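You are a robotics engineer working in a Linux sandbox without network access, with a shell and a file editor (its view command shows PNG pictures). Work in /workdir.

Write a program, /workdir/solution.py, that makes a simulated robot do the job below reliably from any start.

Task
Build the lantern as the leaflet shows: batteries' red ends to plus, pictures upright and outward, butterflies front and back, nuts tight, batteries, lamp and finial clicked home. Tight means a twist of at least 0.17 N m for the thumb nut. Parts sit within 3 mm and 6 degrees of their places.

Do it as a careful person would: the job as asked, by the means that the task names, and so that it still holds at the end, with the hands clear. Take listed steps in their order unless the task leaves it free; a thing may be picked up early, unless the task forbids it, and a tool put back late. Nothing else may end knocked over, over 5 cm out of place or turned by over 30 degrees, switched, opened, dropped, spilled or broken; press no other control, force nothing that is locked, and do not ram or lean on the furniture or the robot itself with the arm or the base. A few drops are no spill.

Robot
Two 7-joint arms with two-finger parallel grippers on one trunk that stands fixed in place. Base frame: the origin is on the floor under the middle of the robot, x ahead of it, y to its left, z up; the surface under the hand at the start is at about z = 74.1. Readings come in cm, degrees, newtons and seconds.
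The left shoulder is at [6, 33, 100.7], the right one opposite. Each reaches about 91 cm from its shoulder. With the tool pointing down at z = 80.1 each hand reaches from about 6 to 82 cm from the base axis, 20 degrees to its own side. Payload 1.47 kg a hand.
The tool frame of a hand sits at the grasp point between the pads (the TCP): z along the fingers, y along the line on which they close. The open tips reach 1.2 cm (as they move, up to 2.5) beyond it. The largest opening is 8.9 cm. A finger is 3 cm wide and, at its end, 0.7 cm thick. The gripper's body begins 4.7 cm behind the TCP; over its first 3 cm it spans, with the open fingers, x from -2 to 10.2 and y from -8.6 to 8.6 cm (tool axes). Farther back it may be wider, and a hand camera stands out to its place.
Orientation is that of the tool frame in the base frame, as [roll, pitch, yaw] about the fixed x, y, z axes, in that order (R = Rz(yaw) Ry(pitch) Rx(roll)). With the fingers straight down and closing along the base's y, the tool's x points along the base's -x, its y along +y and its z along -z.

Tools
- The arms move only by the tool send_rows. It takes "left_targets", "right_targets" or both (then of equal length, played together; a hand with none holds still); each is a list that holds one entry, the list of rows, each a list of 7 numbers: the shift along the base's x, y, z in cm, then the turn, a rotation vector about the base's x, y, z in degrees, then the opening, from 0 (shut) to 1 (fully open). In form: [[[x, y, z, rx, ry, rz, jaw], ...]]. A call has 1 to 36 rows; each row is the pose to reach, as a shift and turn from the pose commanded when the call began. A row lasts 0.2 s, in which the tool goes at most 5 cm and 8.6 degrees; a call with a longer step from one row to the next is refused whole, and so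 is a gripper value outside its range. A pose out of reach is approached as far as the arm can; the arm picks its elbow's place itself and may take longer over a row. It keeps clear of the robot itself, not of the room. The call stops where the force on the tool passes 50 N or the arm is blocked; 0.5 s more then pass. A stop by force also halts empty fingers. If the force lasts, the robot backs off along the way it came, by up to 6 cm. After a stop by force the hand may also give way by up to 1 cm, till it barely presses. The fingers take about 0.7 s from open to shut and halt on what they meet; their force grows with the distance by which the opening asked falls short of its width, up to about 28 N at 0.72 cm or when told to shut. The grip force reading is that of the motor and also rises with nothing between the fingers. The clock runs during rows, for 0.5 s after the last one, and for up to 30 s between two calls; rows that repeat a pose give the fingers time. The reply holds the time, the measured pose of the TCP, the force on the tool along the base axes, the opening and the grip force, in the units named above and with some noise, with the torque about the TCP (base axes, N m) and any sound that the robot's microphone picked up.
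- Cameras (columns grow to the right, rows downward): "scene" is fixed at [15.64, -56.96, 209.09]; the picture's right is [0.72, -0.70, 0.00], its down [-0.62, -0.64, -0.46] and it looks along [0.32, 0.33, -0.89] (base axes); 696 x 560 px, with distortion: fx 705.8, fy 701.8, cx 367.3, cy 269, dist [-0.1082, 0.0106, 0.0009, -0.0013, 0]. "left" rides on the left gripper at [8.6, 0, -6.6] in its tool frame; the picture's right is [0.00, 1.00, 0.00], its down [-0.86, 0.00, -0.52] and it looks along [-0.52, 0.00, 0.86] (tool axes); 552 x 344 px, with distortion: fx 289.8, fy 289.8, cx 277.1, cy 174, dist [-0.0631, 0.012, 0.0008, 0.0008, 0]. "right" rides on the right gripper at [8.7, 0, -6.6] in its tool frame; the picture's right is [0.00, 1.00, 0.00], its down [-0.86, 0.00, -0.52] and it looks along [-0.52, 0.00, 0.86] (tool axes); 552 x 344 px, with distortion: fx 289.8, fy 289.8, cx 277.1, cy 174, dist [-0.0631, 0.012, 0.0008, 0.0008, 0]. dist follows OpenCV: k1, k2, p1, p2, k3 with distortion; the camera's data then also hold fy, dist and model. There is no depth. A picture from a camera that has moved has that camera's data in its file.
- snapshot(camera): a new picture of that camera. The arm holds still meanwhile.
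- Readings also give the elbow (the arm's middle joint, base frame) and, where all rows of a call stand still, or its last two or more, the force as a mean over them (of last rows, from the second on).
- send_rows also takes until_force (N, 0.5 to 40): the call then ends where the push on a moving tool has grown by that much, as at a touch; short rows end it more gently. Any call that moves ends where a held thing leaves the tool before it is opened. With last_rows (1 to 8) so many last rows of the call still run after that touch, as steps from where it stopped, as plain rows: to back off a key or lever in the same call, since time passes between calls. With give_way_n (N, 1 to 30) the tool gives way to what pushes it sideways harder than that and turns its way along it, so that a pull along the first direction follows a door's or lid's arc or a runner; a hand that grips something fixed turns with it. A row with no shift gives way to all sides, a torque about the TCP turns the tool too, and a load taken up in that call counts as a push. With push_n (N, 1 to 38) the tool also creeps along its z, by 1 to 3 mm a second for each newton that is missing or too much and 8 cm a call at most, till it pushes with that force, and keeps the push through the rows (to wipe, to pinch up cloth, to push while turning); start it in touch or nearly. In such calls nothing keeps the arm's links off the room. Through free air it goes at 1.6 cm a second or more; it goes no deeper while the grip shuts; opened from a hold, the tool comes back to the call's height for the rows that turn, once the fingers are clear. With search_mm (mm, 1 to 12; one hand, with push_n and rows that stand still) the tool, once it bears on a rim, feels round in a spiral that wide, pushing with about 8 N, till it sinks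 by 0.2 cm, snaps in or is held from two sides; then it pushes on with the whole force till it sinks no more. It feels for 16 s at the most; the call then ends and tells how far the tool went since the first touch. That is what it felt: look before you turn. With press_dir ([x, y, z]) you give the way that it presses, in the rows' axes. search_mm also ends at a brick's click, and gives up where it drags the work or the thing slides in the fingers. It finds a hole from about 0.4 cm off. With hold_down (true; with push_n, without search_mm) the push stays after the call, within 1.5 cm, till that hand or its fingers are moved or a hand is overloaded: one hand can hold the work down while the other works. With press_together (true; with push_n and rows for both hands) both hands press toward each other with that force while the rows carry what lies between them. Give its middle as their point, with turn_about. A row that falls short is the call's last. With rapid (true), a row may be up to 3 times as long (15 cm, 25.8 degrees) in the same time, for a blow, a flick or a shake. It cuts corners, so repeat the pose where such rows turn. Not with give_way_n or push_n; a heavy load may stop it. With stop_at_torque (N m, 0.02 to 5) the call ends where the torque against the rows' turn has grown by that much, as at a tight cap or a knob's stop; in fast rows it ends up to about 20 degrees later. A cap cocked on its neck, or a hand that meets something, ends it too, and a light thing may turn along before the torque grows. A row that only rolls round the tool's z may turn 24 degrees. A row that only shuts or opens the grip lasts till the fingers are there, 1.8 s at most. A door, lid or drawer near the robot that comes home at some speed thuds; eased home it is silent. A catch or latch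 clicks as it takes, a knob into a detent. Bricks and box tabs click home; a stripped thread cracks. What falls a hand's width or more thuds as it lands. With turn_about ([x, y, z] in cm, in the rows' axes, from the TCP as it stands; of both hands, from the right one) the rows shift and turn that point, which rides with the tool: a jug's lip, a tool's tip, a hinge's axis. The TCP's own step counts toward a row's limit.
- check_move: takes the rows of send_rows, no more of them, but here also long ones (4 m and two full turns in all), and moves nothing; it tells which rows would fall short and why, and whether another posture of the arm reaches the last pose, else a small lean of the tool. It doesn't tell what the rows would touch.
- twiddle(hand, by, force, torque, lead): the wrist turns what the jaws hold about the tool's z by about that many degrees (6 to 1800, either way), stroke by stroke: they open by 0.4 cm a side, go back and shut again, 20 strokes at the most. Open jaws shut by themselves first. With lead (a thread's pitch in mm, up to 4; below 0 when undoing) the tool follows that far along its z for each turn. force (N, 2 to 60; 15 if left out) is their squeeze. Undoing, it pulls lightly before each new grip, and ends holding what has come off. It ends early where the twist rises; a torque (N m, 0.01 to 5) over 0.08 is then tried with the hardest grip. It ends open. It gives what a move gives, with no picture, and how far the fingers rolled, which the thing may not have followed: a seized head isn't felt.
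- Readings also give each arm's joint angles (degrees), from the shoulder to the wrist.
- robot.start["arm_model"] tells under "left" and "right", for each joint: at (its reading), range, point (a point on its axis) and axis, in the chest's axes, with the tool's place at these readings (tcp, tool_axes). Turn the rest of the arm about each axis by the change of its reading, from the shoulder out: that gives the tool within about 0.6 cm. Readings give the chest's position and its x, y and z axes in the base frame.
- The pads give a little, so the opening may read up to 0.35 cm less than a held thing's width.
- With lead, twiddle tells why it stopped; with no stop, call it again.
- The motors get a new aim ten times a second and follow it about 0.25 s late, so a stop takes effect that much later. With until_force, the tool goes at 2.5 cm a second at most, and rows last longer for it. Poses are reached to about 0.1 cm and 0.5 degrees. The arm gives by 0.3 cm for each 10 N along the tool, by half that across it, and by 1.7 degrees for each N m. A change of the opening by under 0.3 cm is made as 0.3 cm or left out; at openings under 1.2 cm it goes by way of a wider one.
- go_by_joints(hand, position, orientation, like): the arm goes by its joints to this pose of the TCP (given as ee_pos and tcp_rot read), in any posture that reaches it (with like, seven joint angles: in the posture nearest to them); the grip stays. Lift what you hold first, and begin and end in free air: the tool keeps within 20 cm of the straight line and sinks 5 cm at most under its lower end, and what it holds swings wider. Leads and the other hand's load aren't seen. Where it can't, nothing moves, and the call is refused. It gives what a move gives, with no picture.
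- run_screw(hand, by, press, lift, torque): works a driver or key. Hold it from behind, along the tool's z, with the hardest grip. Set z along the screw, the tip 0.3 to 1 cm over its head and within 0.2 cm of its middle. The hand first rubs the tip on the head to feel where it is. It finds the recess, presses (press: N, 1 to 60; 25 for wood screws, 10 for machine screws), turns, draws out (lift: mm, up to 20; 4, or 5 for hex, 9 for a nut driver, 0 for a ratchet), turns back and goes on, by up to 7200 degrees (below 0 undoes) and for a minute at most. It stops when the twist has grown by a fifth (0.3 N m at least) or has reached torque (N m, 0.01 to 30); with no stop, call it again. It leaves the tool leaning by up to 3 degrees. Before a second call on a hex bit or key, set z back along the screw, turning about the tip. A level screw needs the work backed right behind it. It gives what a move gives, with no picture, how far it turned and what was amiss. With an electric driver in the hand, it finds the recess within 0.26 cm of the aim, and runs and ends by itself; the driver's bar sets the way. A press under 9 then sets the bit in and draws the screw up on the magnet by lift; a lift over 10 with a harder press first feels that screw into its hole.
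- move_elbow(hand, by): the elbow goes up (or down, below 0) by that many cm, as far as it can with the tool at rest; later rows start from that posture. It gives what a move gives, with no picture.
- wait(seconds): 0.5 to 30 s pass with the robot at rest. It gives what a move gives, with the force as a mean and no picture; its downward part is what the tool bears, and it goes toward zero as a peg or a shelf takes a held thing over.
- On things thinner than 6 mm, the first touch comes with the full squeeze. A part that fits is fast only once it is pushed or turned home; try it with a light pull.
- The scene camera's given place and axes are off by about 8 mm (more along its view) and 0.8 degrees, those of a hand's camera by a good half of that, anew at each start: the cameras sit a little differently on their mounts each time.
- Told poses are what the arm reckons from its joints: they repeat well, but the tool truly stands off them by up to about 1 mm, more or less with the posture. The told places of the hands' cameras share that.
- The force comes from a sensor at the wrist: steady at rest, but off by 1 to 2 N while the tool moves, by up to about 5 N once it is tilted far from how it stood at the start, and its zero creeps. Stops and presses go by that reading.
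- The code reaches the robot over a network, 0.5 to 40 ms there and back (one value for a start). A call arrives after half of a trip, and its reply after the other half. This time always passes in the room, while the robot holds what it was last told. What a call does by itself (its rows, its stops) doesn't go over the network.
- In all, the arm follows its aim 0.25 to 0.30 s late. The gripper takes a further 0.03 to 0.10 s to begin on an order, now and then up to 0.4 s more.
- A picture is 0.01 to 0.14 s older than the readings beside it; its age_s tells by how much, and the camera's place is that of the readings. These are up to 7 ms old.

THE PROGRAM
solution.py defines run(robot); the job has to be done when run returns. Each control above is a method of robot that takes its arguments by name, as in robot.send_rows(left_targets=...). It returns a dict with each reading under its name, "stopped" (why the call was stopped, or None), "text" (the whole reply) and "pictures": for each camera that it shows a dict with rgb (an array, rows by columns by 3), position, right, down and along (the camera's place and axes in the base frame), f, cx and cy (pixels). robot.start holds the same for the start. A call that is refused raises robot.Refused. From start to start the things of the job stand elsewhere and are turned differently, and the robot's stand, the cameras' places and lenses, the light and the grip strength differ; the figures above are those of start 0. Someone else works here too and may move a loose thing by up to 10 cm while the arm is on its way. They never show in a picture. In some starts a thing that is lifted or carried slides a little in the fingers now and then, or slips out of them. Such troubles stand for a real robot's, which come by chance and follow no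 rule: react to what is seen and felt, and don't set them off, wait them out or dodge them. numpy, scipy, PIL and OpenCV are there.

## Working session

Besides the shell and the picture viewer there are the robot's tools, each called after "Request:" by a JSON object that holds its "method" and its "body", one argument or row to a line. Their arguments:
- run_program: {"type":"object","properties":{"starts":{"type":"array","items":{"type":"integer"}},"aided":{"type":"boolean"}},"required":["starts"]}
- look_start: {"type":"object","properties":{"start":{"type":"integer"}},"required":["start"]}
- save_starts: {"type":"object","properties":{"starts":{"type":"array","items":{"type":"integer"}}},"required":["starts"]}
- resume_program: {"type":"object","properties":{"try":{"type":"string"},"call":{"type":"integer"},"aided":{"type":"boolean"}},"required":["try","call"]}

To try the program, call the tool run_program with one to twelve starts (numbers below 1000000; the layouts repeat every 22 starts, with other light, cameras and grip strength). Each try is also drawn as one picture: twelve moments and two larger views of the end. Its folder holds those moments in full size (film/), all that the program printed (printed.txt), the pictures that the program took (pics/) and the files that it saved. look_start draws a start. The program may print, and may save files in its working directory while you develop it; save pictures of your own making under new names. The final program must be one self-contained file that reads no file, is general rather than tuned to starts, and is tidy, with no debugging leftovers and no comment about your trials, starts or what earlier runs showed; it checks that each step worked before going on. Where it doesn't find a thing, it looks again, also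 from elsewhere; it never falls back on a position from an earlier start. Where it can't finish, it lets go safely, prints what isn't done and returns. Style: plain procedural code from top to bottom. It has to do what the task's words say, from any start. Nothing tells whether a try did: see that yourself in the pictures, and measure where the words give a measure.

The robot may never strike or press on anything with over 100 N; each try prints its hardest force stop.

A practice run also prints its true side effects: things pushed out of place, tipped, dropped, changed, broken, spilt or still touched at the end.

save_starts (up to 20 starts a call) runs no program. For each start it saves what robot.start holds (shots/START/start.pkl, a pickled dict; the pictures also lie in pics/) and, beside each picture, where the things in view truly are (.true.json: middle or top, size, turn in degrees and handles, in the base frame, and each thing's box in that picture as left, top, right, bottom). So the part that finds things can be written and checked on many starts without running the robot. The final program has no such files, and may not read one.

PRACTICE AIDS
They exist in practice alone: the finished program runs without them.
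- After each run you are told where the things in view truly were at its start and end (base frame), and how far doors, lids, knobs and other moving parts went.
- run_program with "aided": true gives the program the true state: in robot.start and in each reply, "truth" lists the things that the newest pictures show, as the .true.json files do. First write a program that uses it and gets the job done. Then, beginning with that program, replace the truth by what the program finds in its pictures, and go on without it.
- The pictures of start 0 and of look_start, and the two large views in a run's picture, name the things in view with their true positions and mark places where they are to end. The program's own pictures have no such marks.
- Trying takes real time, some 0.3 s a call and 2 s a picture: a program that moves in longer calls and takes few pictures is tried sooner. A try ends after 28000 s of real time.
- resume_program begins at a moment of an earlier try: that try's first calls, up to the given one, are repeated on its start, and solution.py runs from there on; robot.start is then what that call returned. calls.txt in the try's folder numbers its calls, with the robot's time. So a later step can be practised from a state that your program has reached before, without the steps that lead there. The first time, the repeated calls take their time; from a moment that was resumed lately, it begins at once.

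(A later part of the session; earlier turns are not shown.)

```bash
cd /workdir; wc -l src/*.py
```

```text
  150 src/10_basics.py
  194 src/20_shapes.py
   66 src/25_kinds.py
  161 src/30_vision.py
  166 src/35_find.py
  219 src/40_plan.py
  175 src/45_arm.py
  212 src/50_look.py
  138 src/55_handle.py
  270 src/60_job.py
 1751 total
```

```bash
cd /workdir; cat src/55_handle.py src/60_job.py
```

```text
# ---------------------------------------------------------------- handling parts
# A hand's "load" is the plan that it carries out, with the part and the pose that it was taken from. From the moment
# that a hand reaches for a part till it has set it down, the part is "in doubt": after a trouble it is looked for anew.

def close_on(shop, part, plan):
    """Closes the fingers on a part, looking twice on the way whether it still lies there."""
    hand, kind, planned, others = plan["hand"], part["kind"], part["pose"], others_than(shop, part)
    note("take", kind, hand, plan["cost"], "tilt", tilt(planned @ plan["grip"]), tilt(plan["goal"] @ plan["grip"]), plan["width"], planned[:3, 3])
    shop["failed"].append(planned @ plan["grip"])
    go_to(shop, hand, backed_off(planned @ plan["grip"], 7), plan["opening"])
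    shop["in doubt"] = part
    wobble = 3 if kind in PANELS and lean(planned) < 15 else 0.2
    seen = examined([look(shop, hand)], kind, planned, others, (0.1, wobble, 0.2), unseen=1)
    require(seen["quality"] > LEAST_SUPPORT, f"the {kind} was not seen in its place")
    require(length(step_between(planned, seen["pose"]) / [1, 1, 1, 10, 10, 10]) < 1.2, f"the {kind} has moved")
    require(move(shop, hand, backed_off(seen["pose"] @ plan["grip"], 2 * plan["depth"] + 1.5), 6), "the hand met something")
    part["pose"], support = fit_pose([look(shop, hand)], KINDS[kind]["shape"], seen["pose"], [0.15, 0.15, 0.03, 0, 0, 2], screens_of(others))
    note("near", kind, seen["quality"], support, step_between(seen["pose"], part["pose"]))
    require(support > LEAST_SUPPORT, f"the {kind} was not seen between the fingers")
    tool = part["pose"] @ plan["grip"]
    move(shop, hand, tool, 2.5, until_force=6)
    require(length(step_between(tool_of(shop, hand), tool)[:3]) < 0.35, f"the fingers met something beside the {kind}")
    if finger_height(tool, plan["width"]) < points_of(part)[:, 2].min() + 0.05:
        lift(shop, hand, -0.8, 0.5, until_force=3)
    set_opening(shop, hand, 0)
    if abs(opening_of(shop, hand) + 0.1 - plan["width"]) > 0.45:
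        set_opening(shop, hand, plan["opening"])
        raise RuntimeError(f"the fingers missed the {kind}")
    shop["failed"].pop()
    shop[hand]["load"], part["goal"] = {**plan, "part": part, "source": part["pose"]}, plan["goal"]


def take(shop, part, plan):
    close_on(shop, part, plan)
    lift(shop, plan["hand"], 3, 6)
    require(holding(shop, plan["hand"]), f"the {part['kind']} slipped out")


def measure_load(shop, hand, view):
    """Finds how the part lies in the fingers, where it may have slid down. Returns whether it was seen there.
    A panel that is turned edge-on to the camera would fit any picture of its top edge, so such a pose tells nothing."""
    load, tool = shop[hand]["load"], view["tool"]
    kind, was, best, seen = load["part"]["kind"], tool @ inverse(load["grip"]), LEAST_SUPPORT, False
    require(holding(shop, hand), f"the {kind} slipped out")
    pivot = shift(*apply(tool, (tip_depth(load["width"]) - load["depth"]) * Z)) @ turn(Z, heading(tool[:3, 1]) - 90)
    overlap = points_of({"kind": kind, "pose": was})[:, 2].max() - finger_height(tool, load["width"])
    trials = [(slide, [0.08, 0.04, 0.3, 0.3, 1.5, 1.5]) for slide in np.arange(0, np.clip(overlap - 0.5, 0.1, 2.5), 0.7)]
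    for slide, spread in trials + [(0, [0.4, 0.04, 0.7, 0.5, 6, 2])]:
        pose, support = fit_pose([view], KINDS[kind]["shape"], shift(z=-slide) @ was, spread, pivot=pivot)
        edge_on = kind in PANELS and abs((inverse(pose) @ camera_of(view))[1, 3]) < 0.45
        seen |= support > LEAST_SUPPORT
        if support > best and not edge_on:
            load["part"]["pose"], load["grip"], best = pose, inverse(pose) @ tool, support + 0.06
    note("load", kind, best - 0.06, step_between(np.eye(4), inverse(pivot) @ load["part"]["pose"] @ inverse(was) @ pivot))
    return seen


def height_over(shop, hand, goal):
    return (tool_of(shop, hand) @ inverse(shop[hand]["load"]["grip"]) - goal)[2, 3]


def lower(shop, hand, goal):
    """Lowers the load till it touches, the last bit slowly."""
    if lift(shop, hand, 0.6 - height_over(shop, hand, goal), 2, until_force=6):
        lift(shop, hand, -1.2, 0.8, until_force=5)


def let_go(shop, hand, rise):
    load = shop[hand]["load"]
    load["part"]["pose"] = tool_of(shop, hand) @ inverse(load["grip"])
    set_opening(shop, hand, load["width"] + LETTING_GO)
    shop[hand]["load"] = None
    lift(shop, hand, rise)


def set_down(shop, hand, goal):
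    """Puts the load down outside the lantern, or as low as the fingers go, trying a little aside where it meets something early."""
    load = shop[hand]["load"]
    short = max(shop["table"] - finger_height(goal @ load["grip"], load["width"]) - 0.1, 0)
    goal = shift(z=short) @ goal
    go_to(shop, hand, shift(z=3) @ goal @ load["grip"])
    if short < 0.3:
        measure_load(shop, hand, look(shop, hand))
    for aside in np.r_[np.zeros((1, 3)), 0.25 * circle(4), 0.5 * circle(4)]:
        move(shop, hand, shift(*aside + 2 * Z) @ goal @ load["grip"], 6)
        lower(shop, hand, goal)
        require(holding(shop, hand), f"the {load['part']['kind']} slipped out")
        note("set down", height_over(shop, hand, goal))
        if height_over(shop, hand, goal) < 0.7:
            break
    let_go(shop, hand, 5)
    load["part"]["pose"], shop["in doubt"] = shift(*aside) @ goal, None


def drag(shop, part):
    """Draws a part that cannot be pinched where it lies into the open, with the shut fingertips pressed lightly on it."""
    plan, shop["in doubt"] = drag_plan(shop, part), part
    require(plan, f"the {part['kind']} cannot be reached")
    hand, tool, way = plan
    note("drag", part["kind"], hand, tilt(tool), tool[:3, 3], way)
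    go_to(shop, hand, shift(z=3) @ tool)
    require(not lift(shop, hand, -3.8, 1.5, until_force=3), f"the fingers missed the {part['kind']}")
    send(shop, hand, [np.r_[share * way, 0, 0, 0] for share in np.linspace(0, 1, 30)], push_n=4, press_dir=[0, 0, -1])
    lift(shop, hand, 3, 6)
    search(shop, part)


def free_hand(shop, hand):
    """Puts back what a hand still holds, and draws the hand up."""
    load = shop[hand]["load"]
    if holding(shop, hand):
        shop["failed"].append(load["source"] @ load["grip"])
        set_down(shop, hand, load["source"])
    elif load:
        let_go(shop, hand, 3)
        load["part"]["pose"][2, 3] += shop["table"] - points_of(load["part"])[:, 2].min()
    elif tool_of(shop, hand)[2, 3] < shop["table"] + 18:
        move(shop, hand, backed_off(tool_of(shop, hand), 5), 6)


def persist(shop, action, *arguments):
    """Does an action. After each trouble it frees the hands, looks for the lantern and the part in doubt, and tries again."""
    for attempt in range(15):
        try:
            for hand in HANDS if attempt else ():
                free_hand(shop, hand)
            if attempt and built(shop):
                search_lantern(shop)
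            if shop["in doubt"]:
                search(shop, shop["in doubt"])
            return action(shop, *arguments)
        except (RuntimeError, shop["robot"].Refused) as error:
            trouble = str(error)
            print(f"Trying again, as {trouble}.")
            note("TROUBLE", trouble)
    raise LookupError(trouble)


# ---------------------------------------------------------------- the leaflet's steps

TIGHT, SPARE = 0.2, 0.08    # N m: the twist that a nut must be felt to take, and how much more is then tried


def steps():
    """For each part in the leaflet's order: its seat in the base's frame, the turns about its z that do as well, how it
    is set down, how high over the seat it may first touch ("slack") and, if it may be pressed, the height of its top."""
    def step(kind, seat, turns, heights, slack, **more):
        return {**PLAINLY, "kind": kind, "seat": seat, "turns": turns, "heights": heights, "slack": slack,
                "clicks": False, "part": None, **more}
    sides = (("butterfly", 0), ("tulip", 90), ("butterfly", 180), ("tulip", 270))
    return ([step("battery", shift(0, y, 2.75) @ turn(Y, 90), (0, -8, 8), (13, 2.2), 1.2, clicks=True, top=0.7)
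             for y in (-1.4, 1.4)]
            + [step("lamp", shift(z=PLATE_TOP), (0, 180), (13, 2.8), 0.6, clicks=True, top=4.8),
               step("shade", shift(z=4.06), ROUND, (11, 3.5), 0.5)]
            + [step("post", shift(x, y, 1.5), SQUARE, (13.5,), 0.5) for x, y in RODS]
            + [step(kind, turn(Z, side) @ shift(0, -4.6, PLATE_TOP), [0], (13, 9.9), 6, top=8.7, ledge=ROD_TOP + 0.3, slide=5.5)
               for kind, side in sides]
            + [step("frame", shift(z=FRAME_TOP - 1), SQUARE, (4.5,), 0.5)]
            + [step("nut", shift(x, y, FRAME_TOP), ROUND, (6, 2.4), 0.75, most_tilt=3) for x, y in RODS]
            + [step("roof", shift(z=11.1), ROUND, (5, 2.4), 0.35),
               step("finial", shift(z=15.1), ROUND, (6, 2.4), 0.65, clicks=True, top=3.25)])


def goals_of(shop, step):
    return [(shop["lantern"] @ step["seat"] @ turn(Z, angle), 0) for angle in step["turns"]]


def job_cost(shop, pose):
    """How awkward the job would be with the base at a pose. Of a round part, which is easily handed on, only the seat counts."""
    trial, total = {**shop, "things": [dict(thing) for thing in shop["things"]], "lantern": pose}, 0
    loose(trial, "base")[0].update(seat=UPRIGHT, pose=pose)
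    for step in steps():
        for part in loose(trial, step["kind"])[:1]:
            if step["turns"] == ROUND:
                tool = tool_at(apply(pose, step["seat"][:3, 3] + 2 * Z), 0)
                total += 80 * all(posture_for(shop, hand, tool, shop["clutter"]) is None for hand in HANDS)
            else:
                plan = best_plan(trial, part, part["pose"], goals_of(trial, step), step)
                if not plan and step["kind"] not in PANELS:
                    plan = best_plan(trial, part, part["pose"], [(part["pose"], 10)], PLAINLY)
                total += plan["cost"] if plan else 80
            part.update(seat=step["seat"], pose=pose @ step["seat"])
    return total


def stand_base(shop):
    """Stands the base where the hands can best bring all parts to it, unless its own place is about as good."""
    if not loose(shop, "base"):
        raise LookupError("the base was not found")
    base = loose(shop, "base")[0]
    goals = [min([shift(*place) @ turn(Z, yaw + side) for side in SQUARE], key=lambda goal: abs(step_between(base["pose"], goal)[5]))
             for place in free_places(shop, base, 11)[:3] for yaw in (0, 45)]
    plan = best_plan(shop, base, base["pose"], [(goal, job_cost(shop, goal)) for goal in goals], PLAINLY)
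    if plan and plan["cost"] < job_cost(shop, base["pose"]):
        take(shop, base, plan)
        set_down(shop, plan["hand"], plan["goal"])
    calibrate_on_base(shop, base, [], 3)
    base["seat"] = UPRIGHT
    place_lantern(shop, base["pose"])


def next_move(shop, step):
    """The part to take next and its plan, and whether that is for the step's seat. If no part can go there directly,
    one is first laid nearer or on another face, or a neighbour that hems it in is moved away. The plan may be None."""
    parts, goals = loose(shop, step["kind"]), goals_of(shop, step)
    for part in parts:
        plan = best_plan(shop, part, part["pose"], goals, step)
        if plan:
            return part, plan, True
    for part in parts:
        plan = relay_plan(shop, part, goals, step)
        if plan:
            return part, plan, False
    movable = [thing for thing in loose(shop, *PARTS) if thing["kind"] not in PANELS and thing is not parts[0]]
    for neighbour in sorted(movable, key=lambda thing: length(points_of(thing) - parts[0]["pose"][:3, 3]).min())[:3]:
        plan = best_plan(shop, neighbour, neighbour["pose"], [(stop, 0) for stop in stopovers(shop, neighbour)], PLAINLY)
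        if plan and relay_plan({**shop, "things": others_than(shop, neighbour)}, parts[0], goals, step):
            return neighbour, plan, False
    return parts[0], None, False


def line_up(shop, hand, seat, heights):
    """Brings the load to these heights over its seat, measuring both in the same picture before each move."""
    load = shop[hand]["load"]
    for height in heights:
        view = look(shop, hand)
        require(measure_load(shop, hand, view), f"the {load['part']['kind']} was not seen in the fingers")
        require(measure_lantern(shop, [view]) or not lantern_sights(shop, [view]), "the lantern was not seen in its place")
        require(move(shop, hand, shift(z=height) @ shop["lantern"] @ seat @ load["grip"], 6), "the hand was stopped over the seat")


def insert(shop, hand, step, seat):
    """Lowers the load into its seat. Where it catches, it feels for the way in or is lined up anew a little aside."""
    load, heights = shop[hand]["load"], step["heights"]
    go_to(shop, hand, shift(z=heights[0]) @ shop["lantern"] @ seat @ load["grip"])
    line_up(shop, hand, seat, heights[1:])
    for aside in np.r_[np.zeros((2, 3)), 0.15 * circle(4), 0.35 * circle(4)]:
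        line_up(shop, hand, shift(*aside) @ seat, heights[-1:])
        goal = shift(z=shop["table"]) @ seat
        if step["kind"] in PANELS:
            lift(shop, hand, shop["table"] + step["ledge"] - finger_height(tool_of(shop, hand), load["width"]), 2, until_force=6)
        else:
            lower(shop, hand, goal)
            note("touch", step["kind"], height_over(shop, hand, goal))
            wiggle = np.array([0, 1, 2, 1, 0, -1, -2, -1] * 2 + [0]) * (7 if step["turns"] == ROUND else 1)
            for force, options in ((5, {"twists": wiggle}), (8, {"search_mm": 3})):
                if height_over(shop, hand, goal) > step["slack"] and holding(shop, hand):
                    push_down(shop, hand, force, **options)
                    ease_off(shop, hand)
        note("in", step["kind"], height_over(shop, hand, goal))
        require(holding(shop, hand), f"the {step['kind']} slipped out")
        if height_over(shop, hand, goal) < step["slack"] or shop["clicked"]:
            return
        lift(shop, hand, heights[-1] - height_over(shop, hand, goal), 4)
    raise RuntimeError(f"the {step['kind']} did not go in")


def tighten(shop, hand):
    """Takes the nut anew, squarely and so high up that the fingers stay off the frame, and screws it down.
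    Returns whether it got tight."""
    load, tool = shop[hand]["load"], tool_of(shop, hand)
    rod, height = apply(tool @ inverse(load["grip"]), 0.5 * Z), shop["table"] + FRAME_TOP + 1.2 + tip_depth(load["width"])
    set_opening(shop, hand, load["width"] + LETTING_GO)
    move(shop, hand, tool_at([*rod[:2], height], heading(-tool[:3, 0])), 2)
    for _ in range(4):
        set_opening(shop, hand, 0)
        require(holding(shop, hand), "the fingers lost the nut")
        if screw(shop, hand, 1800, TIGHT):
            screw(shop, hand, 20, TIGHT + SPARE)
            return True
    return False


def push_home(shop, hand, forces):
    """Pushes harder and harder till a click is heard."""
    for force in forces:
        if not shop["clicked"]:
            push_down(shop, hand, force)
            note("pushed", force, shop["clicked"])


def fetch(shop, step):
    """Brings a part into the hand the way that the step's seat needs it. Returns the hand."""
    for _ in range(10):
        if not loose(shop, step["kind"]):
            search(shop, {"kind": step["kind"]})
        if not loose(shop, step["kind"]):
            raise LookupError(f"the {step['kind']} was not found")
        part, plan, direct = next_move(shop, step)
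        misses = sum(length(points_of(part) - tool[:3, 3]).min() < 3 for tool in shop["failed"])
        if not plan or misses > 1 and drag_plan(shop, part):
            drag(shop, part)
            continue
        take(shop, part, plan)
        if direct:
            return plan["hand"]
        set_down(shop, plan["hand"], plan["goal"])
        if part["kind"] == "nut":
            search(shop, part)
    raise LookupError(f"the {step['kind']} cannot be taken the way its seat needs")


def fasten(shop, hand, step):
    """Clicks the load home or screws it down if its step needs that, and lets it go."""
    if step["clicks"]:
        push_home(shop, hand, (12, 22, 30))
    fast = step["kind"] != "nut" or tighten(shop, hand)
    let_go(shop, hand, max(6, shop["table"] + ROD_TOP + 4 - tool_of(shop, hand)[2, 3]))
    require(fast, "the nut did not get tight")


def put_in(shop, step):
    """Puts a part into the step's seat, unless one was left in it. Returns the part and its pose on the base."""
    shop["clicked"], is_nut, goals = False, step["kind"] == "nut", goals_of(shop, step)
    for part, (goal, _) in itertools.product(loose(shop, step["kind"]), goals):
        if np.all(np.abs(step_between(goal, part["pose"])) < [0.3, 0.3, 1.2 if step["clicks"] or is_nut else 0.2, 8, 8, 8]):
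            if is_nut:
                plan = best_plan(shop, part, part["pose"], goals, step)
                require(plan, "the nut cannot be reached on its rod")
                close_on(shop, part, plan)
                fasten(shop, plan["hand"], step)
            return part, inverse(shop["lantern"]) @ goal
    hand = fetch(shop, step)
    part, seat = shop[hand]["load"]["part"], inverse(shop["lantern"]) @ shop[hand]["load"]["goal"]
    insert(shop, hand, step, seat)
    fasten(shop, hand, step)
    return part, seat


def press(shop, step, forces):
    """Presses on the step's part with the shut fingertips. Returns how far its top then stands too high."""
    top, points = step["part"]["pose"][:3, 3] + (step["top"] + tip_depth(0)) * Z, obstacles(shop, step["part"])
    choices = itertools.product(HANDS, [tool_at(top, heading(shop["lantern"][:3, 0]) + yaw) for yaw in SQUARE])
    hand, tool = min(choices, key=lambda choice: pose_cost(shop, *choice, hand_boxes(0, 0), points))
    require(pose_cost(shop, hand, tool, hand_boxes(0, 0), points) < np.inf, f"the {step['kind']} cannot be pressed")
    go_to(shop, hand, shift(z=step["slack"] + 1) @ tool)
    move(shop, hand, shift(z=-0.5) @ tool, 2, until_force=5)
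    push_home(shop, hand, forces)
    proud = tool_of(shop, hand)[2, 3] - tool[2, 3]
    note("pressed", step["kind"], proud)
    lift(shop, hand, max(6, shop["table"] + ROD_TOP + 4 - top[2]))
    return proud


def looks_seated(shop, part, views):
    if not measure_lantern(shop, views):
        return False
    pose, support = fit_pose(views, *screens_of([part])[0], [0.1, 0.1, 0.3, 1, 1, 2], screens_of(others_than(shop, part)))
    note("seated", part["kind"], support, step_between(part["pose"], pose))
    return support > LEAST_SUPPORT and np.all(np.abs(step_between(part["pose"], pose)) < [0.3, 0.3, 0.3, 6, 6, 6])


def build_in(shop, step):
    """Does one step, and checks by sound, touch and sight that it has worked."""
    if not step["part"]:
        step["part"], seat = put_in(shop, step)
        step["part"]["seat"], shop["in doubt"] = seat, None
        place_lantern(shop, shop["lantern"])
    part = step["part"]
    seated = looks_seated(shop, part, [look(shop, hand_at_work(shop))])
    if step["clicks"] and not shop["clicked"]:
        require(press(shop, step, (20, 30, 38)) < 0.15 or shop["clicked"], f"the {step['kind']} did not click home")
        seated = looks_seated(shop, part, [look(shop, hand_at_work(shop))])
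    if seated or looks_seated(shop, part, views_of(shop, points_of(part).mean(axis=0), 3, 24)):
        return
    if step["kind"] in PANELS and abs(press(shop, step, [10])) < 0.3:
        return
    if not shop["clicked"] and step["kind"] != "nut":
        step["part"], part["seat"], shop["in doubt"] = None, None, part
    raise RuntimeError(f"the {step['kind']} does not sit in its place")


def withdraw(shop):
    for hand in sorted(HANDS, key=lambda hand: shop[hand]["parked"]):
        free_hand(shop, hand)
        park(shop, hand)


def build(shop, todo):
    while todo:
        checkpoint(shop, todo)
        persist(shop, build_in, todo[0])
        todo.pop(0)


def run(robot):
    shop = {"robot": robot, "reply": robot.start, "table": 74.1, "things": [], "clutter": np.zeros((0, 3)),
            "failed": [], "in doubt": None, "clicked": False}
    for hand in HANDS:
        shop[hand] = {**read_arm(robot.start, hand), "jaw": FULL_OPENING, "load": None, "parked": False,
                      "eye": {"mount": np.eye(4), "table": np.ones(3, np.float32)}}
        shop["reply"] = robot.move_elbow(hand=hand, by=12)
    todo = steps()
    try:
        persist(shop, survey)
        persist(shop, stand_base)
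        build(shop, todo)
        print("The lantern is built.")
    except Exception as error:
        print(f"Giving up, as {error}. Not built in: {', '.join(step['kind'] for step in todo)}.")
        note("GIVING UP", traceback.format_exc()[-400:])
    shop["in doubt"] = None
    try:
        persist(shop, withdraw)
    except LookupError as error:
        print(f"The hands could not be parked, as {error}.")
```

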